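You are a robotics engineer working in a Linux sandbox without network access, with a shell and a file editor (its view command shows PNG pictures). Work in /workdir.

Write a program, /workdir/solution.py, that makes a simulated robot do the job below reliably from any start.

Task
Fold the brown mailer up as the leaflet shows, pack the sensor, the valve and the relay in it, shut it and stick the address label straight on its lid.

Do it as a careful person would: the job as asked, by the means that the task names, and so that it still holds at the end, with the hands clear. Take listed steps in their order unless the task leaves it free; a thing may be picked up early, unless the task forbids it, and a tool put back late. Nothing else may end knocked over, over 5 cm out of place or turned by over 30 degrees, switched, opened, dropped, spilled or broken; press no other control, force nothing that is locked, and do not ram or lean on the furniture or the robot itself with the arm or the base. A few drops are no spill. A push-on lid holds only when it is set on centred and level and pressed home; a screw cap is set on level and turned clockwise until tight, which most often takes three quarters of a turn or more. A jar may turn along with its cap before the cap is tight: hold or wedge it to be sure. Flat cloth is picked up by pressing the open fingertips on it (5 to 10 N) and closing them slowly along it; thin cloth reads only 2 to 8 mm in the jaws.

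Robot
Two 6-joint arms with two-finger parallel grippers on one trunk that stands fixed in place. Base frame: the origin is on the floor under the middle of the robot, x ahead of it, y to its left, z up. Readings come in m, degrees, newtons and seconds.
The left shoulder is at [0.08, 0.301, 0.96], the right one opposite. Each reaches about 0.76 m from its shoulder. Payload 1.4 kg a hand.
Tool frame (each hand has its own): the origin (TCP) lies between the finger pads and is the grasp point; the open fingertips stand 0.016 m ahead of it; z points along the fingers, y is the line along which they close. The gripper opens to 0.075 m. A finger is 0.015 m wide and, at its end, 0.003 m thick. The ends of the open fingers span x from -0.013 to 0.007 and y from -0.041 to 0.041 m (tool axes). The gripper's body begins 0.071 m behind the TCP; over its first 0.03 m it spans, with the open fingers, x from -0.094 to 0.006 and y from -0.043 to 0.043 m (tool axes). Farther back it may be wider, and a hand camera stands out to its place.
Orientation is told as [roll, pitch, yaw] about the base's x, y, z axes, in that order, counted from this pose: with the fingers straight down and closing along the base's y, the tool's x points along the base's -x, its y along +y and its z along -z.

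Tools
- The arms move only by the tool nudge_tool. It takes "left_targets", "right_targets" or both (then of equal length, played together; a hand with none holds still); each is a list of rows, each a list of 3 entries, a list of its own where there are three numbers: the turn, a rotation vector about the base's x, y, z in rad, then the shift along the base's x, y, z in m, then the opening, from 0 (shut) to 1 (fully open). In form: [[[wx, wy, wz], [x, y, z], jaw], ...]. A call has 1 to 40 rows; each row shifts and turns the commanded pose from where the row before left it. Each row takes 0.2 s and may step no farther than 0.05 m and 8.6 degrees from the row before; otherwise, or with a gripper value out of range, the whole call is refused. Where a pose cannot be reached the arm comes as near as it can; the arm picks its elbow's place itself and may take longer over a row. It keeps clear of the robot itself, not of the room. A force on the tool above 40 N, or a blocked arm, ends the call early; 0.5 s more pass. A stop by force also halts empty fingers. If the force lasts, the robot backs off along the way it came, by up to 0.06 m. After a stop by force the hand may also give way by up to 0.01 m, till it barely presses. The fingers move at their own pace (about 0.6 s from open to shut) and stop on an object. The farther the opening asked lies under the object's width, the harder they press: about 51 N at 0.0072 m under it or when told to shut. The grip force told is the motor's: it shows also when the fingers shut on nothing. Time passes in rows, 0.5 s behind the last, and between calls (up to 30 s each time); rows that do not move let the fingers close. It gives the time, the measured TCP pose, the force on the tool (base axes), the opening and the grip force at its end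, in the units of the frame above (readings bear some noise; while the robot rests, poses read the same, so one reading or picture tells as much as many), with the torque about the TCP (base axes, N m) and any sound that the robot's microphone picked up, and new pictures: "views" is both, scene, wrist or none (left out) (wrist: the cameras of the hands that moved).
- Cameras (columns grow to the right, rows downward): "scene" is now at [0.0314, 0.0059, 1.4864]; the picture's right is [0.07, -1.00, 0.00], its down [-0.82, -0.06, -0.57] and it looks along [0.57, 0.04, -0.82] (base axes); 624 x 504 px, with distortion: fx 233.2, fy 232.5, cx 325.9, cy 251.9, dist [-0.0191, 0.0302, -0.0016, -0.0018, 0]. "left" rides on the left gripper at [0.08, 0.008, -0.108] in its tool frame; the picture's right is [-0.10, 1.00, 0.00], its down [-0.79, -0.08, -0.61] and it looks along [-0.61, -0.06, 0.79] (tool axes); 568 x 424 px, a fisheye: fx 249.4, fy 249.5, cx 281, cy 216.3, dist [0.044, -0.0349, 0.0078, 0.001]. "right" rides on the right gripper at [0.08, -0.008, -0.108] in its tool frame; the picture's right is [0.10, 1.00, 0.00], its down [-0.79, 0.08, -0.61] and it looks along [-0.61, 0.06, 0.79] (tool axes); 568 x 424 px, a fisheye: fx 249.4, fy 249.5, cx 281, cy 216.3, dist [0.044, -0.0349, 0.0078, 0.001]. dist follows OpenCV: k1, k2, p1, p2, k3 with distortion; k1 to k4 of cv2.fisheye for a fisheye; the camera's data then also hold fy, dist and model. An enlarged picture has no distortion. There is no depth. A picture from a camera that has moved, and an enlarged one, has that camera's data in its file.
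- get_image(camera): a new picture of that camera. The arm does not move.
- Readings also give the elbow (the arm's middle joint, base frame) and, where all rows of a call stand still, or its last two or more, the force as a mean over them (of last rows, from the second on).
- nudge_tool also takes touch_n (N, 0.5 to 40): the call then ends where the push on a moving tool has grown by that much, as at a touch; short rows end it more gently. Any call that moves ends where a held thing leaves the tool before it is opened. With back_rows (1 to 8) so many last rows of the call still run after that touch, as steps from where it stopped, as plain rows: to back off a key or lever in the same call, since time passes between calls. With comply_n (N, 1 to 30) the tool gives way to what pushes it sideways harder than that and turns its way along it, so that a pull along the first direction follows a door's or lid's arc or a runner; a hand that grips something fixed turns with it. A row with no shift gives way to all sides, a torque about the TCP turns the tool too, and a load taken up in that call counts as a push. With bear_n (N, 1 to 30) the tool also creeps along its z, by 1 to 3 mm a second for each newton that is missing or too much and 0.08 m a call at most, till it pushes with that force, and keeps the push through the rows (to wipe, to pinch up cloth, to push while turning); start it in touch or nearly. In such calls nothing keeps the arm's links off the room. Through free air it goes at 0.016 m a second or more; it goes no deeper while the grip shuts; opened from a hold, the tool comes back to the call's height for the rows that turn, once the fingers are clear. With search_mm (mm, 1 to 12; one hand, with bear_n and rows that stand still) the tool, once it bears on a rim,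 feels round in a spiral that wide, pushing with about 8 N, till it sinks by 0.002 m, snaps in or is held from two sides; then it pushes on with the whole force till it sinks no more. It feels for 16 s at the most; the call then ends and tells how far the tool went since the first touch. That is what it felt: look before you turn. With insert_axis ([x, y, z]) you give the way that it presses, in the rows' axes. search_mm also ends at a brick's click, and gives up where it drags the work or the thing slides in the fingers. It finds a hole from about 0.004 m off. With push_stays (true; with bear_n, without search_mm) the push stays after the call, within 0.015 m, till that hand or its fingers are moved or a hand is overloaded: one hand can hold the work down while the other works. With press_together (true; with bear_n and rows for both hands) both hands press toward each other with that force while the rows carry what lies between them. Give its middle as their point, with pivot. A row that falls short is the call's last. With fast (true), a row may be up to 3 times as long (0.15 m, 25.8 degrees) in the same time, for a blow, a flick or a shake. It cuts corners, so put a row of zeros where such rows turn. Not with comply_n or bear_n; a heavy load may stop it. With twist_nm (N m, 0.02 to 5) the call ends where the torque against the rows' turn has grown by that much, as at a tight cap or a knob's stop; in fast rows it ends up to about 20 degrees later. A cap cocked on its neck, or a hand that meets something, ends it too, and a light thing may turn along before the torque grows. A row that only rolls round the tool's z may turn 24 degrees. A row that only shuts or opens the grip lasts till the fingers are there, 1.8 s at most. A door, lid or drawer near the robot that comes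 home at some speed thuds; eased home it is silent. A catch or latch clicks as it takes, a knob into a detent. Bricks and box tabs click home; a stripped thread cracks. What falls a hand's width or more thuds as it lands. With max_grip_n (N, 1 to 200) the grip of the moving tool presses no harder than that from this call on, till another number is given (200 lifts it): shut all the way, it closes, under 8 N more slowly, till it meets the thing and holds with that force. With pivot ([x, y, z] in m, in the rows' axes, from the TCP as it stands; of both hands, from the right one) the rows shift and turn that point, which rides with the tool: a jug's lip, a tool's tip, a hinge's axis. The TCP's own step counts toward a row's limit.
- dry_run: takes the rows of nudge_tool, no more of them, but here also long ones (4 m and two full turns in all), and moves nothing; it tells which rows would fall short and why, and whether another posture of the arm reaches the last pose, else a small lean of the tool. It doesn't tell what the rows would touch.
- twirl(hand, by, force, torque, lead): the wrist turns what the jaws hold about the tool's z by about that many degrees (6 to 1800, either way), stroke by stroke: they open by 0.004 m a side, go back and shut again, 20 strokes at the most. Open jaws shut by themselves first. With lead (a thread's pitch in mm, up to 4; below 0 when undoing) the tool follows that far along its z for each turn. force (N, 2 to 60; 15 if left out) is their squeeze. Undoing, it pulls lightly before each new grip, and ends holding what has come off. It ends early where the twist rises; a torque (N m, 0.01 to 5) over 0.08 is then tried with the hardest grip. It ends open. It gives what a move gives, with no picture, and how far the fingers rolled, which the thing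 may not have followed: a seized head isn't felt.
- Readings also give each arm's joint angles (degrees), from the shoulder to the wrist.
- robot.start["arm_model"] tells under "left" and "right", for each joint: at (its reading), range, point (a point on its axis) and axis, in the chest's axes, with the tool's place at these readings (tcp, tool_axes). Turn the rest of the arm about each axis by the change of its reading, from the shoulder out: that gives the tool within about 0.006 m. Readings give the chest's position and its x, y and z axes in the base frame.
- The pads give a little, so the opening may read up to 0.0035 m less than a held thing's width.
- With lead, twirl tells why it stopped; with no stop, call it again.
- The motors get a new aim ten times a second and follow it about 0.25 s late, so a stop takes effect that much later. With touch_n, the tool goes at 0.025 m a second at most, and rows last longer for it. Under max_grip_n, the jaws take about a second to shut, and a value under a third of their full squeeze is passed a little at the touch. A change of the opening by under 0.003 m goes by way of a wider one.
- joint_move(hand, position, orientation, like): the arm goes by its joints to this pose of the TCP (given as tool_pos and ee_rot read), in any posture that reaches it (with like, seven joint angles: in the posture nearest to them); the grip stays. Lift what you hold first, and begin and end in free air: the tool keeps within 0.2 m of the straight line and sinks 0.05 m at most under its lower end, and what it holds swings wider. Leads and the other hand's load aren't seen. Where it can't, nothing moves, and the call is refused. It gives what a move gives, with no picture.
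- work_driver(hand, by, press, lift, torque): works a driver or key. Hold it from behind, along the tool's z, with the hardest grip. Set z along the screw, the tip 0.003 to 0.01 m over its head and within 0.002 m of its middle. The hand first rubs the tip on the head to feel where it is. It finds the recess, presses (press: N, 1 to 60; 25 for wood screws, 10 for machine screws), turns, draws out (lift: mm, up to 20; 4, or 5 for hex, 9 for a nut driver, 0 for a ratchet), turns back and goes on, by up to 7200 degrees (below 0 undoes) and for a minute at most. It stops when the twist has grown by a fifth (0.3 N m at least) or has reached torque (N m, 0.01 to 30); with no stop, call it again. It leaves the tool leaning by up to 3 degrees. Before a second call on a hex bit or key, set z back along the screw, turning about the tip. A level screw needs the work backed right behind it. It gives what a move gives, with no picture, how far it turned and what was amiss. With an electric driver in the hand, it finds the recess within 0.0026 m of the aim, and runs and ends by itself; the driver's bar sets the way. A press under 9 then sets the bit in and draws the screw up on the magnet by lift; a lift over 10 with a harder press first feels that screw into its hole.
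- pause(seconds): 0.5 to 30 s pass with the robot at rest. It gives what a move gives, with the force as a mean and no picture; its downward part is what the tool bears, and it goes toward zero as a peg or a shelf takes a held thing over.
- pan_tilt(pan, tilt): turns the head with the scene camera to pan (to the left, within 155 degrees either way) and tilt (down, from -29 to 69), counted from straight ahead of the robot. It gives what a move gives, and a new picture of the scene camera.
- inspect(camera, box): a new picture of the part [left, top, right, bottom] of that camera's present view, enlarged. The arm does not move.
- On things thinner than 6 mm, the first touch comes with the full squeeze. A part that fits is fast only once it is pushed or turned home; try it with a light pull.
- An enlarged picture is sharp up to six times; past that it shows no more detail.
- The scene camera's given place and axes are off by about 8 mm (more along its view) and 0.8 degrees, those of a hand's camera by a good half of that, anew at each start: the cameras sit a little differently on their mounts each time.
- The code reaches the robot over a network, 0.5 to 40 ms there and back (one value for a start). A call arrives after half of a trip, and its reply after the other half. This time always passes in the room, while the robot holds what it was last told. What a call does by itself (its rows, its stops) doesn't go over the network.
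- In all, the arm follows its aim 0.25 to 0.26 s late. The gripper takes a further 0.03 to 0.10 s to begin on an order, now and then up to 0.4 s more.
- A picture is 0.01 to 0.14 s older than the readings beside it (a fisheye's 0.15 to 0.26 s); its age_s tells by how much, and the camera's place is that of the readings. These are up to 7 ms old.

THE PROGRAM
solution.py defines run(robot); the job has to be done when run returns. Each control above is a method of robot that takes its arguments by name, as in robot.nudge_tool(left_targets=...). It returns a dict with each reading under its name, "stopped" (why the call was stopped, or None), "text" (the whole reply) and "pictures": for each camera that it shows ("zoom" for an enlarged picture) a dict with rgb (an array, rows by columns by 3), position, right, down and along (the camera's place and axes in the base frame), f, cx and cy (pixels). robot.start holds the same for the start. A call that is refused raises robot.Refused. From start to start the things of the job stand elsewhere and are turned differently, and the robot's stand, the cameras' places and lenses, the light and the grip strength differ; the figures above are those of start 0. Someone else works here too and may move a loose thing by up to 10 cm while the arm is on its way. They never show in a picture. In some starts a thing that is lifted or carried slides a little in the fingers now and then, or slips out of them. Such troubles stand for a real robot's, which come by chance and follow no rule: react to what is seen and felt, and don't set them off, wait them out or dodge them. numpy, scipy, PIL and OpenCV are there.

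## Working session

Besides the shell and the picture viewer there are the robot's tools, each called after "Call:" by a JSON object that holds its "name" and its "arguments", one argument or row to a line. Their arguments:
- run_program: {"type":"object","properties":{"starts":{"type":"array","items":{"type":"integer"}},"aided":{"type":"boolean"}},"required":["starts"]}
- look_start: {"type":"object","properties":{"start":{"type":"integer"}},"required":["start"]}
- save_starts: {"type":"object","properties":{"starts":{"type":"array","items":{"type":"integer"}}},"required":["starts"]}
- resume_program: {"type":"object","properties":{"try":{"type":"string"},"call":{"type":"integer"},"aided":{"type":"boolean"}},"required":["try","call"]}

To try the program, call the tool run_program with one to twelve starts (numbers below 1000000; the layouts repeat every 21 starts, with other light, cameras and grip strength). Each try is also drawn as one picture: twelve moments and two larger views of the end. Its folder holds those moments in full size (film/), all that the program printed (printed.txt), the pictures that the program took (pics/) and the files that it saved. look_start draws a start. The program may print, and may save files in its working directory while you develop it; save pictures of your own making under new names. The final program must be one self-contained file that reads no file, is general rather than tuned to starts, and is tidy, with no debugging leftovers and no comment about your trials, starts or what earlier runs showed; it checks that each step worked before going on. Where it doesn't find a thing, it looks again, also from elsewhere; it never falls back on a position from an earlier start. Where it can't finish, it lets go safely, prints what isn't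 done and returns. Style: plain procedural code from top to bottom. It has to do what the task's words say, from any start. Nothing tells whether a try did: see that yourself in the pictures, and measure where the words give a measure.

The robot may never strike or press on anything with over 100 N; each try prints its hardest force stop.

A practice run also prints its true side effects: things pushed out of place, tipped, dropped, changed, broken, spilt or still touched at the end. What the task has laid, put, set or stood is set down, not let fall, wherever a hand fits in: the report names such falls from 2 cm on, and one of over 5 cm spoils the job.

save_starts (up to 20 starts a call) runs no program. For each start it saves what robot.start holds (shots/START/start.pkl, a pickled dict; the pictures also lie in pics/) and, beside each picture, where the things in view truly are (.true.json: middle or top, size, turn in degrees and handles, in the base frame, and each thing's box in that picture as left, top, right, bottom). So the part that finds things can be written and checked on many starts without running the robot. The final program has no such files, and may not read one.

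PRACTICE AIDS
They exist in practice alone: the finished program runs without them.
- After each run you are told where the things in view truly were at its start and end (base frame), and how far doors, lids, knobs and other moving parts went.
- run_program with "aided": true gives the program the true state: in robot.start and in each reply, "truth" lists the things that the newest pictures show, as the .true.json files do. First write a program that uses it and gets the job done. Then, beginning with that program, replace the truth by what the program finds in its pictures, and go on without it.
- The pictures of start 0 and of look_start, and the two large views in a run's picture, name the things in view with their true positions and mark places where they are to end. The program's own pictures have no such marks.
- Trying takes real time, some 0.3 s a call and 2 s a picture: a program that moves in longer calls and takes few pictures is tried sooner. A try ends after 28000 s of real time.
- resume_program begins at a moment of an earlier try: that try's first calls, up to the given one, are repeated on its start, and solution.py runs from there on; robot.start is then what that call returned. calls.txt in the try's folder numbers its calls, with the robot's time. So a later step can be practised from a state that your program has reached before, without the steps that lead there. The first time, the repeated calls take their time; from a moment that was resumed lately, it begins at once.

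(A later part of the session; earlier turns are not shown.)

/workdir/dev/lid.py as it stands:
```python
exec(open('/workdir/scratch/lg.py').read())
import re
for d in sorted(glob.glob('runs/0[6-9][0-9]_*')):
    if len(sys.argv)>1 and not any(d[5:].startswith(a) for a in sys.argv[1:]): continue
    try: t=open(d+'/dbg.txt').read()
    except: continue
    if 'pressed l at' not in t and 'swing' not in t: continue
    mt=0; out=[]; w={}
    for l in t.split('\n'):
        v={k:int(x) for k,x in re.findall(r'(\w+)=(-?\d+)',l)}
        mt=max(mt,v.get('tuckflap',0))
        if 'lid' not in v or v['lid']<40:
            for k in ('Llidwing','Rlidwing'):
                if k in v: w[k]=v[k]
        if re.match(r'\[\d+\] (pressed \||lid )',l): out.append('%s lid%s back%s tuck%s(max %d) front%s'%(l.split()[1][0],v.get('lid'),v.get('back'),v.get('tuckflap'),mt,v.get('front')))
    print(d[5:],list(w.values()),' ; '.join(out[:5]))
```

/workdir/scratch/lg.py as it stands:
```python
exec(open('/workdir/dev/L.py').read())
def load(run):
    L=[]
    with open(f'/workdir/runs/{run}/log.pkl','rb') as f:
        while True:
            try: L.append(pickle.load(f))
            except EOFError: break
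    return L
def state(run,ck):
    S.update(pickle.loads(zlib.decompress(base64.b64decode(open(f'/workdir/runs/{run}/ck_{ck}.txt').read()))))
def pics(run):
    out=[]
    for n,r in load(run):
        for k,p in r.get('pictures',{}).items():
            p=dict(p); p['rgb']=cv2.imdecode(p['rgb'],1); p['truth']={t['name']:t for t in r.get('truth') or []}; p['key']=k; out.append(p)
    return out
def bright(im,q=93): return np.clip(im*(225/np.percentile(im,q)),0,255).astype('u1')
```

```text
truly, parts that move: brown mailer front wall turns from 90 (shut) to 0 (open) degrees: 0 at the start, 0 to 148.5 on the way, 61.9 at the end; brown mailer right front ear turns from 90 (shut) to 0 (open) degrees: -0 at the start, -31 to 172 on the way, 85.1 at the end; brown mailer left front ear turns from 90 (shut) to 0 (open) degrees: -0 at the start, -31 to 172 on the way, 87.4 at the end; brown mailer right outer wall turns from 90 (shut) to 0 (open) degrees: -0 at the start, -0.1 to 3.5 on the way, -0 at the end; brown mailer right wall top turns from 90 (shut) to 0 (open) degrees: 0 at the start, -0.1 to 0.1 on the way, 0 at the end; brown mailer right inner wall turns from 90 (shut) to 0 (open) degrees: 0 at the start, -0.1 to 0 on the way, -0 at the end; brown mailer left outer wall turns from 90 (shut) to 0 (open) degrees: -0 at the start, -0 to 91 on the way, 48.8 at the end; brown mailer back wall turns from 90 (shut) to 0 (open) degrees: -0 at the start, -0.3 to 86.7 on the way, 39.5 at the end
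252 Trouble: a side wall does not stay down
276 Trouble: a side wall does not stay down
300 Trouble: a side wall does not stay down
FAILED in the first side wall call 300

start 6: the program ran to its end; ended at 943 s after 485 calls; force stops 0; side effects: none; picture: runs/065_start6/film.png
truly, at the start (base frame, m): brown mailer middle [0.448, -0.119, 0.741], turned 51.0 degrees; sensor middle [0.36, 0.202, 0.748], turned 98.0 degrees; brown mailer inside top [0.445, -0.116, 0.743], turned 51.0 degrees; valve middle [0.519, 0.158, 0.749], turned 111.0 degrees; relay middle [0.578, 0.236, 0.75], turned -174.0 degrees; address label middle [0.571, -0.378, 0.815], turned -83.0 degrees; brown mailer left inner wall middle [0.323, -0.271, 0.741], turned to 0.0 degrees (shut 90.0, open 0.0); brown mailer left wall top middle [0.345, -0.244, 0.741], turned to 0.0 degrees (shut 90.0, open 0.0); brown mailer left front ear middle [0.444, -0.266, 0.741], turned to -0.0 degrees (shut 90.0, open 0.0); label feeder middle [0.608, -0.373, 0.777], turned -83.0 degrees; brown mailer left outer wall middle [0.368, -0.216, 0.741], turned to -0.0 degrees (shut 90.0, open 0.0); brown mailer left back ear middle [0.305, -0.152, 0.741], turned to 0.0 degrees (shut 90.0, open 0.0); brown mailer front wall middle [0.519, -0.177, 0.741], turned to 0.0 degrees (shut 90.0, open 0.0)
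truly, at the end (base frame, m): brown mailer middle [0.403, -0.015, 0.741], turned -92.0 degrees; address label middle [0.41, -0.039, 0.806], turned -92.0 degrees; brown mailer right wall top middle [0.4, -0.106, 0.807], turned to 86.2 degrees (shut 90.0, open 0.0); brown mailer right front ear middle [0.366, -0.104, 0.773], turned to 89.5 degrees (shut 90.0, open 0.0); brown mailer right outer wall middle [0.4, -0.109, 0.774], turned to 89.6 degrees (shut 90.0, open 0.0); brown mailer right inner wall middle [0.4, -0.102, 0.775], turned to 93.1 degrees (shut 90.0, open 0.0); brown mailer right lid wing middle [0.409, -0.097, 0.78], turned to 91.6 degrees (shut 90.0, open 0.0); brown mailer right back ear middle [0.436, -0.107, 0.775], turned to 89.5 degrees (shut 90.0, open 0.0); label feeder middle [0.608, -0.373, 0.777], turned -83.0 degrees; brown mailer left wall top middle [0.407, 0.075, 0.807], turned to 89.4 degrees (shut 90.0, open 0.0); brown mailer left front ear middle [0.373, 0.076, 0.773], turned to 89.5 degrees (shut 90.0, open 0.0); brown mailer left outer wall middle [0.407, 0.078, 0.774], turned to 89.5 degrees (shut 90.0, open 0.0); brown mailer left inner wall middle [0.407, 0.071, 0.775], turned to 90.0 degrees (shut 90.0, open 0.0); brown mailer left lid wing middle [0.415, 0.066, 0.78], turned to 91.3 degrees (shut 90.0, open 0.0); brown mailer left back ear middle [0.443, 0.073, 0.775], turned to 89.6 degrees (shut 90.0, open 0.0); brown mailer front wall middle [0.344, -0.013, 0.774], turned to 88.3 degrees (shut 90.0, open 0.0)
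truly, parts that move: brown mailer left inner wall turns from 90 (shut) to 0 (open) degrees: 0 at the start, 0 to 107.6 on the way, 90 at the end; brown mailer left wall top turns from 90 (shut) to 0 (open) degrees: 0 at the start, 0 to 99.5 on the way, 89.4 at the end; brown mailer left front ear turns from 90 (shut) to 0 (open) degrees: -0 at the start, -78.8 to 172 on the way, 89.5 at the end; brown mailer left outer wall turns from 90 (shut) to 0 (open) degrees: -0 at the start, -0 to 90.4 on the way, 89.5 at the end; brown mailer left back ear turns from 90 (shut) to 0 (open) degrees: 0 at the start, 0 to 172 on the way, 89.6 at the end; brown mailer front wall turns from 90 (shut) to 0 (open) degrees: 0 at the start, 0 to 161.9 on the way, 88.3 at the end; brown mailer back wall turns from 90 (shut) to 0 (open) degrees: -0 at the start, -1 to 91.2 on the way, 84.4 at the end; brown mailer lid turns from 90 (shut) to 0 (open) degrees: -0 at the start, -25 to 98.2 on the way, 97.9 at the end
485 The label lies 6 mm and 0.1 degrees off its place.

start 10: the program ran to its end; ended at 926 s after 464 calls; force stops 0; side effects: none; picture: runs/065_start10/film.png
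truly, at the start (base frame, m): brown mailer middle [0.495, 0.05, 0.741], turned 144.0 degrees; sensor middle [0.477, 0.463, 0.748], turned -39.0 degrees; brown mailer inside top [0.493, 0.046, 0.743], turned 144.0 degrees; valve middle [0.413, 0.331, 0.749], turned 20.0 degrees; relay middle [0.593, 0.321, 0.75], turned 124.0 degrees; address label middle [0.558, -0.38, 0.815], turned -82.0 degrees; brown mailer right lid wing middle [0.302, -0.036, 0.741], turned to -0.0 degrees (shut 90.0, open 0.0); brown mailer right back ear middle [0.348, 0.045, 0.741], turned to -0.0 degrees (shut 90.0, open 0.0); brown mailer lid middle [0.389, -0.098, 0.741], turned to -0.0 degrees (shut 90.0, open 0.0); brown mailer tuck flap middle [0.338, -0.167, 0.741], turned to -0.0 degrees (shut 90.0, open 0.0); brown mailer back wall middle [0.441, -0.025, 0.741], turned to -0.0 degrees (shut 90.0, open 0.0); brown mailer right outer wall middle [0.393, 0.123, 0.741], turned to -0.0 degrees (shut 90.0, open 0.0); brown mailer right wall top middle [0.364, 0.144, 0.741], turned to -0.0 degrees (shut 90.0, open 0.0); brown mailer right inner wall middle [0.335, 0.165, 0.741], turned to -0.0 degrees (shut 90.0, open 0.0); brown mailer left lid wing middle [0.474, -0.16, 0.741], turned to 0.0 degrees (shut 90.0, open 0.0); brown mailer left back ear middle [0.536, -0.092, 0.741], turned to 0.0 degrees (shut 90.0, open 0.0)
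truly, at the end (base frame, m): brown mailer middle [0.409, -0.02, 0.741], turned -88.0 degrees; address label middle [0.415, -0.044, 0.806], turned -90.0 degrees; brown mailer right wall top middle [0.412, -0.111, 0.807], turned to 88.0 degrees (shut 90.0, open 0.0); brown mailer right front ear middle [0.376, -0.111, 0.775], turned to 89.5 degrees (shut 90.0, open 0.0); brown mailer right outer wall middle [0.412, -0.114, 0.774], turned to 89.5 degrees (shut 90.0, open 0.0); brown mailer right inner wall middle [0.412, -0.107, 0.775], turned to 91.3 degrees (shut 90.0, open 0.0); brown mailer right lid wing middle [0.42, -0.101, 0.78], turned to 91.8 degrees (shut 90.0, open 0.0); label feeder middle [0.595, -0.375, 0.777], turned -82.0 degrees; brown mailer right back ear middle [0.448, -0.109, 0.775], turned to 89.5 degrees (shut 90.0, open 0.0); brown mailer left wall top middle [0.407, 0.07, 0.807], turned to 86.4 degrees (shut 90.0, open 0.0); brown mailer left front ear middle [0.371, 0.069, 0.775], turned to 89.5 degrees (shut 90.0, open 0.0); brown mailer left outer wall middle [0.407, 0.073, 0.774], turned to 89.5 degrees (shut 90.0, open 0.0); brown mailer left inner wall middle [0.407, 0.066, 0.775], turned to 92.9 degrees (shut 90.0, open 0.0); brown mailer left lid wing middle [0.416, 0.061, 0.78], turned to 91.8 degrees (shut 90.0, open 0.0); brown mailer left back ear middle [0.443, 0.071, 0.775], turned to 89.5 degrees (shut 90.0, open 0.0); brown mailer front wall middle [0.347, -0.022, 0.774], turned to 84.3 degrees (shut 90.0, open 0.0)
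truly, parts that move: brown mailer right lid wing turns from 90 (shut) to 0 (open) degrees: -0 at the start, -0 to 172 on the way, 91.8 at the end; brown mailer right back ear turns from 90 (shut) to 0 (open) degrees: -0 at the start, -0 to 172 on the way, 89.5 at the end; brown mailer lid turns from 90 (shut) to 0 (open) degrees: -0 at the start, -23.6 to 98.2 on the way, 98.1 at the end; brown mailer tuck flap turns from 90 (shut) to 0 (open) degrees: -0 at the start, -0 to 117.4 on the way, 80.6 at the end; brown mailer back wall turns from 90 (shut) to 0 (open) degrees: -0 at the start, -0.1 to 91.2 on the way, 84.1 at the end; brown mailer right outer wall turns from 90 (shut) to 0 (open) degrees: -0 at the start, -0 to 90.4 on the way, 89.5 at the end; brown mailer right wall top turns from 90 (shut) to 0 (open) degrees: -0 at the start, -0.1 to 89.8 on the way, 88 at the end; brown mailer right inner wall turns from 90 (shut) to 0 (open) degrees: -0 at the start, -0 to 114.1 on the way, 91.3 at the end
464 The label lies 6 mm and 0.5 degrees off its place.

start 13: the program ran to its end; ended at 849 s after 439 calls; force stops 0; side effects: none; picture: runs/065_start13/film.png
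truly, at the start (base frame, m): brown mailer middle [0.437, -0.119, 0.741], turned -72.0 degrees; sensor middle [0.412, 0.259, 0.748], turned -90.0 degrees; brown mailer inside top [0.441, -0.118, 0.743], turned -72.0 degrees; valve middle [0.555, 0.149, 0.749], turned 92.0 degrees; relay middle [0.506, 0.235, 0.75], turned -4.0 degrees; address label middle [0.588, -0.373, 0.815], turned -112.0 degrees; brown mailer left front ear middle [0.316, -0.035, 0.741], turned to -0.0 degrees (shut 90.0, open 0.0); brown mailer front wall middle [0.351, -0.146, 0.741], turned to 0.0 degrees (shut 90.0, open 0.0); brown mailer left outer wall middle [0.399, 0.001, 0.741], turned to -0.0 degrees (shut 90.0, open 0.0); brown mailer left wall top middle [0.388, 0.035, 0.741], turned to 0.0 degrees (shut 90.0, open 0.0); brown mailer right front ear middle [0.387, -0.257, 0.741], turned to -0.0 degrees (shut 90.0, open 0.0); brown mailer left inner wall middle [0.378, 0.069, 0.741], turned to 0.0 degrees (shut 90.0, open 0.0); brown mailer right outer wall middle [0.476, -0.239, 0.741], turned to -0.0 degrees (shut 90.0, open 0.0); brown mailer left back ear middle [0.488, 0.019, 0.741], turned to 0.0 degrees (shut 90.0, open 0.0); brown mailer back wall middle [0.525, -0.091, 0.741], turned to -0.0 degrees (shut 90.0, open 0.0); brown mailer right wall top middle [0.487, -0.273, 0.741], turned to 0.0 degrees (shut 90.0, open 0.0)
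truly, at the end (base frame, m): brown mailer middle [0.392, -0.02, 0.741], turned -95.0 degrees; sensor middle [0.389, -0.023, 0.751], turned -4.0 degrees; address label middle [0.394, -0.043, 0.815], turned -95.0 degrees; brown mailer right wall top middle [0.385, -0.11, 0.807], turned to 88.8 degrees (shut 90.0, open 0.0); brown mailer right front ear middle [0.352, -0.107, 0.773], turned to 89.5 degrees (shut 90.0, open 0.0); brown mailer right outer wall middle [0.384, -0.113, 0.774], turned to 89.6 degrees (shut 90.0, open 0.0); brown mailer right lid wing middle [0.386, -0.102, 0.789], turned to 90.8 degrees (shut 90.0, open 0.0); brown mailer right inner wall middle [0.385, -0.106, 0.775], turned to 90.5 degrees (shut 90.0, open 0.0); brown mailer right back ear middle [0.418, -0.113, 0.774], turned to 89.5 degrees (shut 90.0, open 0.0); brown mailer left wall top middle [0.4, 0.07, 0.807], turned to 88.3 degrees (shut 90.0, open 0.0); brown mailer left front ear middle [0.367, 0.072, 0.773], turned to 89.5 degrees (shut 90.0, open 0.0); brown mailer left outer wall middle [0.4, 0.073, 0.774], turned to 89.6 degrees (shut 90.0, open 0.0); brown mailer left lid wing middle [0.4, 0.061, 0.789], turned to 91.1 degrees (shut 90.0, open 0.0); brown mailer left inner wall middle [0.4, 0.066, 0.775], turned to 91.0 degrees (shut 90.0, open 0.0); label feeder middle [0.623, -0.387, 0.777], turned -112.0 degrees; brown mailer left back ear middle [0.434, 0.067, 0.774], turned to 89.7 degrees (shut 90.0, open 0.0)
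truly, parts that move: brown mailer left front ear turns from 90 (shut) to 0 (open) degrees: -0 at the start, -78.9 to 172 on the way, 89.5 at the end; brown mailer front wall turns from 90 (shut) to 0 (open) degrees: 0 at the start, -0.1 to 161.8 on the way, 90 at the end; brown mailer left outer wall turns from 90 (shut) to 0 (open) degrees: -0 at the start, -0 to 90.4 on the way, 89.6 at the end; brown mailer left wall top turns from 90 (shut) to 0 (open) degrees: 0 at the start, 0 to 98.6 on the way, 88.3 at the end; brown mailer right front ear turns from 90 (shut) to 0 (open) degrees: -0 at the start, -78.9 to 172 on the way, 89.5 at the end; brown mailer left inner wall turns from 90 (shut) to 0 (open) degrees: 0 at the start, 0 to 101.3 on the way, 91 at the end; brown mailer right outer wall turns from 90 (shut) to 0 (open) degrees: -0 at the start, -0 to 90.4 on the way, 89.6 at the end; brown mailer left back ear turns from 90 (shut) to 0 (open) degrees: 0 at the start, 0 to 172 on the way, 89.7 at the end
439 The label lies 7 mm and 0.0 degrees off its place.

start 15: the program ran to its end; ended at 1100 s after 560 calls; force stops 3, the hardest at 40 N; side effects: parcel label is still touched; picture: runs/065_start15/film.png
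truly, at the start (base frame, m): brown mailer middle [0.411, -0.156, 0.741], turned -68.0 degrees; sensor middle [0.393, 0.136, 0.748], turned 171.0 degrees; brown mailer inside top [0.414, -0.154, 0.743], turned -68.0 degrees; valve middle [0.575, 0.208, 0.749], turned 137.0 degrees; relay middle [0.764, 0.19, 0.75], turned 121.0 degrees; address label middle [0.589, -0.462, 0.815], turned -63.0 degrees; brown mailer right front ear middle [0.369, -0.297, 0.741], turned to -0.0 degrees (shut 90.0, open 0.0); brown mailer front wall middle [0.326, -0.189, 0.741], turned to 0.0 degrees (shut 90.0, open 0.0); brown mailer right outer wall middle [0.457, -0.273, 0.741], turned to -0.0 degrees (shut 90.0, open 0.0); brown mailer right wall top middle [0.47, -0.306, 0.741], turned to 0.0 degrees (shut 90.0, open 0.0); brown mailer right inner wall middle [0.483, -0.339, 0.741], turned to 0.0 degrees (shut 90.0, open 0.0); brown mailer left front ear middle [0.284, -0.081, 0.741], turned to -0.0 degrees (shut 90.0, open 0.0); brown mailer right back ear middle [0.537, -0.231, 0.741], turned to 0.0 degrees (shut 90.0, open 0.0); brown mailer back wall middle [0.496, -0.122, 0.741], turned to -0.0 degrees (shut 90.0, open 0.0); brown mailer left outer wall middle [0.364, -0.038, 0.741], turned to -0.0 degrees (shut 90.0, open 0.0); brown mailer left wall top middle [0.351, -0.005, 0.741], turned to 0.0 degrees (shut 90.0, open 0.0)
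truly, at the end (base frame, m): brown mailer middle [0.414, -0.016, 0.741], turned -98.0 degrees; address label middle [0.29, -0.401, 0.914], turned 179.0 degrees; brown mailer right wall top middle [0.402, -0.105, 0.807], turned to 87.8 degrees (shut 90.0, open 0.0); brown mailer right outer wall middle [0.402, -0.108, 0.774], turned to 89.6 degrees (shut 90.0, open 0.0); brown mailer right inner wall middle [0.403, -0.101, 0.775], turned to 91.6 degrees (shut 90.0, open 0.0); brown mailer right lid wing middle [0.41, -0.097, 0.78], turned to 90.6 degrees (shut 90.0, open 0.0); brown mailer left wall top middle [0.426, 0.074, 0.807], turned to 88.2 degrees (shut 90.0, open 0.0); label feeder middle [0.623, -0.444, 0.777], turned -63.0 degrees; brown mailer left outer wall middle [0.427, 0.077, 0.774], turned to 89.6 degrees (shut 90.0, open 0.0); brown mailer left inner wall middle [0.426, 0.07, 0.775], turned to 91.1 degrees (shut 90.0, open 0.0); brown mailer left lid wing middle [0.432, 0.065, 0.78], turned to 89.6 degrees (shut 90.0, open 0.0); brown mailer lid middle [0.42, -0.016, 0.804], turned to 96.2 degrees (shut 90.0, open 0.0); brown mailer front wall middle [0.356, -0.008, 0.774], turned to 90.5 degrees (shut 90.0, open 0.0); brown mailer tuck flap middle [0.361, -0.008, 0.773], turned to 82.9 degrees (shut 90.0, open 0.0)
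truly, parts that move: brown mailer right front ear turns from 90 (shut) to 0 (open) degrees: -0 at the start, -77.7 to 172 on the way, 89.5 at the end; brown mailer front wall turns from 90 (shut) to 0 (open) degrees: 0 at the start, 0 to 161.4 on the way, 90.5 at the end; brown mailer right outer wall turns from 90 (shut) to 0 (open) degrees: -0 at the start, -0 to 90.4 on the way, 89.6 at the end; brown mailer right wall top turns from 90 (shut) to 0 (open) degrees: 0 at the start, 0 to 90.7 on the way, 87.8 at the end; brown mailer right inner wall turns from 90 (shut) to 0 (open) degrees: 0 at the start, 0 to 109.3 on the way, 91.6 at the end; brown mailer left front ear turns from 90 (shut) to 0 (open) degrees: -0 at the start, -77.7 to 172 on the way, 89.5 at the end; brown mailer right back ear turns from 90 (shut) to 0 (open) degrees: 0 at the start, 0 to 172 on the way, 89.5 at the end; brown mailer back wall turns from 90 (shut) to 0 (open) degrees: -0 at the start, -0.7 to 91.1 on the way, 86 at the end
323 Trouble: the relay cannot be packed
533 Trouble: a move ended short: stopped in row 1 (left hand): the arm was blocked (arm near the other 
545 Trouble: a move ended short: stopped in row 15 (left hand): the arm was blocked (arm near the other
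558 Trouble: a move ended short: stopped in row 1 (left hand): the arm was blocked (arm near the other 
FAILED in sticking the label on call 558

start 16: the program ran to its end; ended at 841 s after 432 calls; force stops 1, the hardest at 40 N; side effects: none; picture: runs/065_start16/film.png
truly, at the start (base frame, m): brown mailer middle [0.309, 0.081, 0.741], turned -77.0 degrees; sensor middle [0.476, 0.338, 0.748], turned -85.0 degrees; brown mailer inside top [0.313, 0.082, 0.743], turned -77.0 degrees; valve middle [0.293, 0.368, 0.749], turned 66.0 degrees; relay middle [0.398, 0.353, 0.75], turned -64.0 degrees; address label middle [0.533, -0.23, 0.815], turned -115.0 degrees; brown mailer right front ear middle [0.249, -0.053, 0.741], turned to -0.0 degrees (shut 90.0, open 0.0); brown mailer front wall middle [0.221, 0.06, 0.741], turned to 0.0 degrees (shut 90.0, open 0.0); brown mailer right outer wall middle [0.339, -0.042, 0.741], turned to -0.0 degrees (shut 90.0, open 0.0); brown mailer right wall top middle [0.347, -0.076, 0.741], turned to 0.0 degrees (shut 90.0, open 0.0); brown mailer right inner wall middle [0.355, -0.111, 0.741], turned to 0.0 degrees (shut 90.0, open 0.0); brown mailer left inner wall middle [0.263, 0.273, 0.741], turned to 0.0 degrees (shut 90.0, open 0.0); brown mailer right back ear middle [0.424, -0.011, 0.741], turned to 0.0 degrees (shut 90.0, open 0.0); brown mailer back wall middle [0.398, 0.102, 0.741], turned to -0.0 degrees (shut 90.0, open 0.0); brown mailer left wall top middle [0.272, 0.238, 0.741], turned to 0.0 degrees (shut 90.0, open 0.0); brown mailer left front ear middle [0.194, 0.173, 0.741], turned to -0.0 degrees (shut 90.0, open 0.0)
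truly, at the end (base frame, m): brown mailer middle [0.391, 0.005, 0.741], turned -87.0 degrees; address label middle [0.405, -0.006, 0.806], turned -85.0 degrees; brown mailer left wall top middle [0.387, 0.095, 0.807], turned to 87.8 degrees (shut 90.0, open 0.0); brown mailer left front ear middle [0.351, 0.094, 0.775], turned to 89.5 degrees (shut 90.0, open 0.0); brown mailer left outer wall middle [0.387, 0.099, 0.774], turned to 89.5 degrees (shut 90.0, open 0.0); brown mailer right wall top middle [0.395, -0.085, 0.807], turned to 88.3 degrees (shut 90.0, open 0.0); brown mailer left inner wall middle [0.387, 0.092, 0.775], turned to 91.6 degrees (shut 90.0, open 0.0); brown mailer right front ear middle [0.359, -0.086, 0.775], turned to 89.5 degrees (shut 90.0, open 0.0); brown mailer left lid wing middle [0.396, 0.088, 0.78], turned to 89.2 degrees (shut 90.0, open 0.0); brown mailer left back ear middle [0.423, 0.097, 0.775], turned to 89.5 degrees (shut 90.0, open 0.0); label feeder middle [0.567, -0.246, 0.777], turned -115.0 degrees; brown mailer right outer wall middle [0.395, -0.088, 0.774], turned to 89.5 degrees (shut 90.0, open 0.0); brown mailer right inner wall middle [0.395, -0.081, 0.775], turned to 91.1 degrees (shut 90.0, open 0.0); brown mailer right lid wing middle [0.403, -0.076, 0.78], turned to 91.5 degrees (shut 90.0, open 0.0); brown mailer right back ear middle [0.431, -0.083, 0.775], turned to 89.5 degrees (shut 90.0, open 0.0); brown mailer front wall middle [0.329, 0.002, 0.774], turned to 84.3 degrees (shut 90.0, open 0.0)
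truly, parts that move: brown mailer right front ear turns from 90 (shut) to 0 (open) degrees: -0 at the start, -78.6 to 172 on the way, 89.5 at the end; brown mailer front wall turns from 90 (shut) to 0 (open) degrees: 0 at the start, 0 to 161.7 on the way, 84.3 at the end; brown mailer right outer wall turns from 90 (shut) to 0 (open) degrees: -0 at the start, -0 to 90.4 on the way, 89.5 at the end; brown mailer right wall top turns from 90 (shut) to 0 (open) degrees: 0 at the start, 0 to 99.1 on the way, 88.3 at the end; brown mailer right inner wall turns from 90 (shut) to 0 (open) degrees: 0 at the start, 0 to 112 on the way, 91.1 at the end; brown mailer left inner wall turns from 90 (shut) to 0 (open) degrees: 0 at the start, 0 to 109.9 on the way, 91.6 at the end; brown mailer right back ear turns from 90 (shut) to 0 (open) degrees: 0 at the start, 0 to 172 on the way, 89.5 at the end; brown mailer back wall turns from 90 (shut) to 0 (open) degrees: -0 at the start, -0.1 to 91.1 on the way, 84.2 at the end
432 The label lies 9 mm and 2.1 degrees off its place.

start 17: the program ran to its end; ended at 182 s after 162 calls; force stops 0; side effects: none; picture: runs/065_start17/film.png
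truly, at the start (base frame, m): brown mailer middle [0.429, -0.166, 0.741], turned -92.0 degrees; sensor middle [0.44, 0.187, 0.748], turned -90.0 degrees; brown mailer inside top [0.433, -0.166, 0.743], turned -92.0 degrees; valve middle [0.559, 0.115, 0.749], turned 114.0 degrees; relay middle [0.601, 0.203, 0.75], turned 156.0 degrees; address label middle [0.492, -0.49, 0.815], turned -105.0 degrees; brown mailer front wall middle [0.338, -0.162, 0.741], turned to 0.0 degrees (shut 90.0, open 0.0); brown mailer right front ear middle [0.335, -0.278, 0.741], turned to -0.0 degrees (shut 90.0, open 0.0); brown mailer right outer wall middle [0.424, -0.292, 0.741], turned to -0.0 degrees (shut 90.0, open 0.0); brown mailer right wall top middle [0.423, -0.327, 0.741], turned to 0.0 degrees (shut 90.0, open 0.0); brown mailer left front ear middle [0.344, -0.046, 0.741], turned to -0.0 degrees (shut 90.0, open 0.0); brown mailer back wall middle [0.521, -0.169, 0.741], turned to -0.0 degrees (shut 90.0, open 0.0); brown mailer right inner wall middle [0.422, -0.363, 0.741], turned to 0.0 degrees (shut 90.0, open 0.0); brown mailer right back ear middle [0.515, -0.285, 0.741], turned to 0.0 degrees (shut 90.0, open 0.0); brown mailer left outer wall middle [0.434, -0.04, 0.741], turned to -0.0 degrees (shut 90.0, open 0.0); brown mailer left wall top middle [0.436, -0.004, 0.741], turned to 0.0 degrees (shut 90.0, open 0.0)
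truly, at the end (base frame, m): brown mailer middle [0.429, -0.166, 0.741], turned -92.0 degrees; sensor middle [0.44, 0.187, 0.748], turned -90.0 degrees; brown mailer inside top [0.433, -0.166, 0.743], turned -92.0 degrees; valve middle [0.559, 0.115, 0.749], turned 114.0 degrees; relay middle [0.601, 0.203, 0.75], turned 156.0 degrees; address label middle [0.492, -0.49, 0.815], turned -105.0 degrees; brown mailer right front ear middle [0.335, -0.278, 0.741], turned to -0.0 degrees (shut 90.0, open 0.0); brown mailer right inner wall middle [0.422, -0.363, 0.741], turned to 0.0 degrees (shut 90.0, open 0.0); brown mailer right wall top middle [0.423, -0.327, 0.741], turned to 0.0 degrees (shut 90.0, open 0.0); brown mailer right outer wall middle [0.424, -0.292, 0.741], turned to -0.0 degrees (shut 90.0, open 0.0); brown mailer front wall middle [0.338, -0.162, 0.741], turned to 0.0 degrees (shut 90.0, open 0.0); label feeder middle [0.529, -0.5, 0.777], turned -105.0 degrees; brown mailer right back ear middle [0.515, -0.285, 0.741], turned to 0.0 degrees (shut 90.0, open 0.0); brown mailer back wall middle [0.521, -0.169, 0.741], turned to -0.0 degrees (shut 90.0, open 0.0); brown mailer right lid wing middle [0.607, -0.279, 0.741], turned to 0.0 degrees (shut 90.0, open 0.0); brown mailer left front ear middle [0.344, -0.046, 0.741], turned to -0.0 degrees (shut 90.0, open 0.0)
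truly, parts that move: brown mailer front wall turns from 90 (shut) to 0 (open) degrees: 0 at the start, 0 to 0 on the way, 0 at the end; brown mailer right front ear turns from 90 (shut) to 0 (open) degrees: -0 at the start, -0 to -0 on the way, -0 at the end; brown mailer right outer wall turns from 90 (shut) to 0 (open) degrees: -0 at the start, -0 to -0 on the way, -0 at the end; brown mailer right wall top turns from 90 (shut) to 0 (open) degrees: 0 at the start, 0 to 0 on the way, 0 at the end; brown mailer left front ear turns from 90 (shut) to 0 (open) degrees: -0 at the start, -0 to -0 on the way, -0 at the end; brown mailer back wall turns from 90 (shut) to 0 (open) degrees: -0 at the start, -0 to -0 on the way, -0 at the end; brown mailer right inner wall turns from 90 (shut) to 0 (open) degrees: 0 at the start, 0 to 0 on the way, 0 at the end; brown mailer right back ear turns from 90 (shut) to 0 (open) degrees: 0 at the start, 0 to 0 on the way, 0 at the end
52 Trouble: the sensor is not to be seen
106 Trouble: the sensor is not to be seen
160 Trouble: the sensor is not to be seen
FAILED in finding the things call 160

start 18: the program ran to its end; ended at 843 s after 432 calls; force stops 0; side effects: none; picture: runs/065_start18/film.png
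truly, at the start (base frame, m): brown mailer middle [0.328, 0.038, 0.741], turned -60.0 degrees; sensor middle [0.407, 0.38, 0.748], turned 40.0 degrees; brown mailer inside top [0.332, 0.04, 0.743], turned -60.0 degrees; valve middle [0.319, 0.337, 0.749], turned -57.0 degrees; relay middle [0.505, 0.307, 0.75], turned -98.0 degrees; address label middle [0.465, -0.396, 0.815], turned -53.0 degrees; brown mailer front wall middle [0.249, -0.008, 0.741], turned to 0.0 degrees (shut 90.0, open 0.0); brown mailer left lid wing middle [0.433, 0.22, 0.741], turned to 0.0 degrees (shut 90.0, open 0.0); brown mailer right front ear middle [0.308, -0.108, 0.741], turned to -0.0 degrees (shut 90.0, open 0.0); brown mailer left back ear middle [0.349, 0.183, 0.741], turned to 0.0 degrees (shut 90.0, open 0.0); brown mailer left front ear middle [0.192, 0.094, 0.741], turned to -0.0 degrees (shut 90.0, open 0.0); brown mailer right outer wall middle [0.391, -0.072, 0.741], turned to -0.0 degrees (shut 90.0, open 0.0); brown mailer left inner wall middle [0.23, 0.209, 0.741], turned to 0.0 degrees (shut 90.0, open 0.0); brown mailer left wall top middle [0.248, 0.178, 0.741], turned to -0.0 degrees (shut 90.0, open 0.0); brown mailer right wall top middle [0.409, -0.103, 0.741], turned to 0.0 degrees (shut 90.0, open 0.0); brown mailer left outer wall middle [0.266, 0.147, 0.741], turned to -0.0 degrees (shut 90.0, open 0.0)
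truly, at the end (base frame, m): brown mailer middle [0.39, -0.019, 0.741], turned -90.0 degrees; address label middle [0.393, -0.036, 0.805], turned -89.0 degrees; label feeder middle [0.495, -0.373, 0.777], turned -53.0 degrees; brown mailer right wall top middle [0.389, -0.109, 0.807], turned to 89.6 degrees (shut 90.0, open 0.0); brown mailer right front ear middle [0.354, -0.109, 0.774], turned to 89.5 degrees (shut 90.0, open 0.0); brown mailer left wall top middle [0.39, 0.071, 0.807], turned to 87.4 degrees (shut 90.0, open 0.0); brown mailer left front ear middle [0.355, 0.071, 0.774], turned to 89.5 degrees (shut 90.0, open 0.0); brown mailer right outer wall middle [0.389, -0.112, 0.774], turned to 89.5 degrees (shut 90.0, open 0.0); brown mailer left outer wall middle [0.39, 0.075, 0.774], turned to 89.5 degrees (shut 90.0, open 0.0); brown mailer right inner wall middle [0.389, -0.105, 0.775], turned to 89.7 degrees (shut 90.0, open 0.0); brown mailer right lid wing middle [0.398, -0.1, 0.78], turned to 91.3 degrees (shut 90.0, open 0.0); brown mailer left inner wall middle [0.39, 0.068, 0.775], turned to 92.0 degrees (shut 90.0, open 0.0); brown mailer left lid wing middle [0.398, 0.063, 0.78], turned to 89.1 degrees (shut 90.0, open 0.0); brown mailer right back ear middle [0.425, -0.109, 0.775], turned to 89.5 degrees (shut 90.0, open 0.0); brown mailer left back ear middle [0.426, 0.071, 0.775], turned to 89.5 degrees (shut 90.0, open 0.0); brown mailer front wall middle [0.328, -0.019, 0.774], turned to 86.0 degrees (shut 90.0, open 0.0)
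truly, parts that move: brown mailer front wall turns from 90 (shut) to 0 (open) degrees: 0 at the start, 0 to 160.6 on the way, 86 at the end; brown mailer left lid wing turns from 90 (shut) to 0 (open) degrees: 0 at the start, 0 to 172 on the way, 89.1 at the end; brown mailer right front ear turns from 90 (shut) to 0 (open) degrees: -0 at the start, -73.9 to 172 on the way, 89.5 at the end; brown mailer left back ear turns from 90 (shut) to 0 (open) degrees: 0 at the start, 0 to 172 on the way, 89.5 at the end; brown mailer left front ear turns from 90 (shut) to 0 (open) degrees: -0 at the start, -73.9 to 172 on the way, 89.5 at the end; brown mailer right outer wall turns from 90 (shut) to 0 (open) degrees: -0 at the start, -0 to 90.4 on the way, 89.5 at the end; brown mailer left inner wall turns from 90 (shut) to 0 (open) degrees: 0 at the start, 0 to 110 on the way, 92 at the end; brown mailer left wall top turns from 90 (shut) to 0 (open) degrees: -0 at the start, -0 to 99 on the way, 87.4 at the end
432 The label lies 3 mm and 1.6 degrees off its place.

start 19: the program ran to its end; ended at 148 s after 87 calls; force stops 1, the hardest at 40 N; side effects: parcel is still touched; picture: runs/065_start19/film.png
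truly, at the start (base frame, m): brown mailer middle [0.46, -0.156, 0.741], turned -88.0 degrees; sensor middle [0.573, 0.171, 0.748], turned 71.0 degrees; brown mailer inside top [0.464, -0.156, 0.743], turned -88.0 degrees; valve middle [0.648, 0.069, 0.749], turned -2.0 degrees; relay middle [0.541, 0.284, 0.75], turned 4.0 degrees; address label middle [0.656, -0.424, 0.815], turned -116.0 degrees; brown mailer right front ear middle [0.373, -0.275, 0.741], turned to -0.0 degrees (shut 90.0, open 0.0); brown mailer front wall middle [0.369, -0.158, 0.741], turned to 0.0 degrees (shut 90.0, open 0.0); brown mailer right outer wall middle [0.464, -0.282, 0.741], turned to -0.0 degrees (shut 90.0, open 0.0); brown mailer right wall top middle [0.465, -0.317, 0.741], turned to 0.0 degrees (shut 90.0, open 0.0); brown mailer left inner wall middle [0.454, 0.041, 0.741], turned to 0.0 degrees (shut 90.0, open 0.0); brown mailer left front ear middle [0.366, -0.042, 0.741], turned to -0.0 degrees (shut 90.0, open 0.0); brown mailer right inner wall middle [0.466, -0.353, 0.741], turned to 0.0 degrees (shut 90.0, open 0.0); brown mailer left wall top middle [0.455, 0.006, 0.741], turned to 0.0 degrees (shut 90.0, open 0.0); brown mailer left outer wall middle [0.456, -0.03, 0.741], turned to -0.0 degrees (shut 90.0, open 0.0); brown mailer right back ear middle [0.553, -0.269, 0.741], turned to 0.0 degrees (shut 90.0, open 0.0)
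truly, at the end (base frame, m): brown mailer middle [0.242, -0.32, 0.931], turned -88.0 degrees; sensor middle [0.635, 0.314, 0.748], turned 179.0 degrees; brown mailer inside top [0.246, -0.32, 0.933], turned -88.0 degrees; valve middle [0.442, 0.314, 0.749], turned 0.0 degrees; relay middle [0.541, 0.284, 0.75], turned 4.0 degrees; address label middle [0.656, -0.424, 0.815], turned -116.0 degrees; brown mailer right outer wall middle [0.246, -0.445, 0.952], turned to -0.0 degrees (shut 90.0, open 0.0); brown mailer right back ear middle [0.336, -0.433, 0.945], turned to 0.1 degrees (shut 90.0, open 0.0); brown mailer right wall top middle [0.248, -0.48, 0.957], turned to 0.0 degrees (shut 90.0, open 0.0); brown mailer right inner wall middle [0.249, -0.515, 0.963], turned to 0.0 degrees (shut 90.0, open 0.0); brown mailer back wall middle [0.334, -0.318, 0.927], turned to -0.7 degrees (shut 90.0, open 0.0); brown mailer right front ear middle [0.156, -0.437, 0.955], turned to 0.1 degrees (shut 90.0, open 0.0); brown mailer front wall middle [0.151, -0.322, 0.936], turned to 0.4 degrees (shut 90.0, open 0.0); brown mailer right lid wing middle [0.427, -0.421, 0.939], turned to 0.1 degrees (shut 90.0, open 0.0); brown mailer lid middle [0.424, -0.316, 0.922], turned to 0.2 degrees (shut 90.0, open 0.0); brown mailer left back ear middle [0.329, -0.203, 0.908], turned to 0.2 degrees (shut 90.0, open 0.0)
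truly, parts that move: brown mailer right front ear turns from 90 (shut) to 0 (open) degrees: -0 at the start, -0 to 0.1 on the way, 0.1 at the end; brown mailer front wall turns from 90 (shut) to 0 (open) degrees: 0 at the start, 0 to 0.4 on the way, 0.4 at the end; brown mailer right outer wall turns from 90 (shut) to 0 (open) degrees: -0 at the start, -0.1 to -0 on the way, -0 at the end; brown mailer right wall top turns from 90 (shut) to 0 (open) degrees: 0 at the start, 0 to 0 on the way, 0 at the end; brown mailer left inner wall turns from 90 (shut) to 0 (open) degrees: 0 at the start, 0 to 0.1 on the way, 0.1 at the end; brown mailer left front ear turns from 90 (shut) to 0 (open) degrees: -0 at the start, -0 to 0.2 on the way, 0.2 at the end; brown mailer right inner wall turns from 90 (shut) to 0 (open) degrees: 0 at the start, 0 to 0 on the way, 0 at the end; brown mailer left wall top turns from 90 (shut) to 0 (open) degrees: 0 at the start, 0 to 0.5 on the way, 0.5 at the end
77 Trouble: the mailer does not look as it should
81 Trouble: the mailer does not look as it should
85 Trouble: the mailer does not look as it should
FAILED in placing the blank call 85

start 8: the program ran to its end; ended at 846 s after 449 calls; force stops 0; side effects: none; picture: runs/065_start8/film.png
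truly, at the start (base frame, m): brown mailer middle [0.453, -0.067, 0.741], turned -68.0 degrees; sensor middle [0.482, 0.248, 0.748], turned 136.0 degrees; brown mailer inside top [0.457, -0.065, 0.743], turned -68.0 degrees; valve middle [0.578, 0.277, 0.749], turned -152.0 degrees; relay middle [0.592, 0.194, 0.75], turned 34.0 degrees; address label middle [0.413, -0.461, 0.815], turned -59.0 degrees; brown mailer front wall middle [0.369, -0.101, 0.741], turned to 0.0 degrees (shut 90.0, open 0.0); brown mailer left front ear middle [0.326, 0.007, 0.741], turned to -0.0 degrees (shut 90.0, open 0.0); brown mailer right front ear middle [0.414, -0.208, 0.741], turned to -0.0 degrees (shut 90.0, open 0.0); brown mailer left outer wall middle [0.406, 0.05, 0.741], turned to -0.0 degrees (shut 90.0, open 0.0); brown mailer right outer wall middle [0.501, -0.183, 0.741], turned to -0.0 degrees (shut 90.0, open 0.0); brown mailer left wall top middle [0.392, 0.083, 0.741], turned to 0.0 degrees (shut 90.0, open 0.0); brown mailer right wall top middle [0.514, -0.217, 0.741], turned to 0.0 degrees (shut 90.0, open 0.0); brown mailer left inner wall middle [0.379, 0.116, 0.741], turned to 0.0 degrees (shut 90.0, open 0.0); brown mailer back wall middle [0.538, -0.032, 0.741], turned to -0.0 degrees (shut 90.0, open 0.0); brown mailer right inner wall middle [0.528, -0.249, 0.741], turned to 0.0 degrees (shut 90.0, open 0.0)
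truly, at the end (base frame, m): brown mailer middle [0.405, -0.018, 0.741], turned -90.0 degrees; address label middle [0.405, -0.041, 0.808], turned -88.0 degrees; label feeder middle [0.445, -0.442, 0.777], turned -59.0 degrees; brown mailer right wall top middle [0.406, -0.108, 0.807], turned to 88.5 degrees (shut 90.0, open 0.0); brown mailer right front ear middle [0.373, -0.108, 0.773], turned to 89.5 degrees (shut 90.0, open 0.0); brown mailer right outer wall middle [0.406, -0.112, 0.774], turned to 89.6 degrees (shut 90.0, open 0.0); brown mailer right inner wall middle [0.406, -0.104, 0.775], turned to 90.9 degrees (shut 90.0, open 0.0); brown mailer right lid wing middle [0.411, -0.099, 0.782], turned to 91.7 degrees (shut 90.0, open 0.0); brown mailer right back ear middle [0.441, -0.108, 0.774], turned to 89.5 degrees (shut 90.0, open 0.0); brown mailer left wall top middle [0.405, 0.072, 0.807], turned to 88.2 degrees (shut 90.0, open 0.0); brown mailer left front ear middle [0.372, 0.072, 0.773], turned to 89.5 degrees (shut 90.0, open 0.0); brown mailer left outer wall middle [0.405, 0.076, 0.774], turned to 89.6 degrees (shut 90.0, open 0.0); brown mailer left inner wall middle [0.405, 0.068, 0.775], turned to 91.2 degrees (shut 90.0, open 0.0); brown mailer left lid wing middle [0.411, 0.063, 0.782], turned to 91.8 degrees (shut 90.0, open 0.0); brown mailer left back ear middle [0.44, 0.072, 0.774], turned to 89.5 degrees (shut 90.0, open 0.0); brown mailer tuck flap middle [0.352, -0.018, 0.777], turned to 84.7 degrees (shut 90.0, open 0.0)
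truly, parts that move: brown mailer front wall turns from 90 (shut) to 0 (open) degrees: 0 at the start, -0.1 to 161.6 on the way, 89.4 at the end; brown mailer left front ear turns from 90 (shut) to 0 (open) degrees: -0 at the start, -78.4 to 172 on the way, 89.5 at the end; brown mailer right front ear turns from 90 (shut) to 0 (open) degrees: -0 at the start, -78.4 to 172 on the way, 89.5 at the end; brown mailer left outer wall turns from 90 (shut) to 0 (open) degrees: -0 at the start, -0 to 90.4 on the way, 89.6 at the end; brown mailer right outer wall turns from 90 (shut) to 0 (open) degrees: -0 at the start, -0 to 90.4 on the way, 89.6 at the end; brown mailer left wall top turns from 90 (shut) to 0 (open) degrees: 0 at the start, -0.2 to 98.2 on the way, 88.2 at the end; brown mailer right wall top turns from 90 (shut) to 0 (open) degrees: 0 at the start, 0 to 91 on the way, 88.5 at the end; brown mailer left inner wall turns from 90 (shut) to 0 (open) degrees: 0 at the start, -0.1 to 102.2 on the way, 91.2 at the end
449 The label lies 6 mm and 1.7 degrees off its place.
```

```bash
cd /workdir; ls; wc -l src/*; python3 dev/lid.py 065
```

```text
__pycache__
dev
pics
runs
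scratch
shots
solution.py
src
start0
   115 src/a_base.py
    97 src/b_model.py
   190 src/c_see.py
   228 src/d_move.py
   204 src/e_find.py
   334 src/f_fold.py
   479 src/g_parts.py
   202 src/h_lid.py
   196 src/i_label.py
   171 src/j_job.py
  2216 total
065_start10 [92, 92] p lid98 backNone tuck81(max 117) front84 ; l lid98 back84 tuck81(max 117) front84 ; l lid98 back84 tuck81(max 117) front84
065_start13 [91, 91] p lid88 back85 tuck90(max 129) front90 ; l lid88 back85 tuck90(max 129) front90 ; l lid86 back88 tuck93(max 129) front90
065_start15 [90, 91] p lid96 backNone tuck83(max 127) front90 ; l lid96 back86 tuck83(max 127) front90 ; l lid96 back86 tuck83(max 127) front90 ; l lid96 back86 tuck83(max 127) front90
065_start16 [89, 92] p lid98 backNone tuck81(max 115) front84 ; l lid98 back84 tuck81(max 115) front84 ; l lid98 back84 tuck81(max 115) front84
065_start18 [89, 91] p lid98 backNone tuck81(max 114) front86 ; l lid98 back84 tuck81(max 114) front86 ; l lid98 back84 tuck81(max 114) front86
065_start3 [89, 92] p lid98 backNone tuck81(max 115) front84 ; l lid98 back84 tuck81(max 115) front84 ; l lid98 back84 tuck81(max 115) front84
065_start6 [91, 92] p lid98 backNone tuck81(max 120) front88 ; l lid98 back84 tuck81(max 120) front88 ; l lid98 back84 tuck81(max 120) front88
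065_start8 [92, 92] p lid95 back87 tuck84(max 132) front90 ; l lid94 back87 tuck85(max 132) front90 ; l lid94 back86 tuck85(max 132) front89
```

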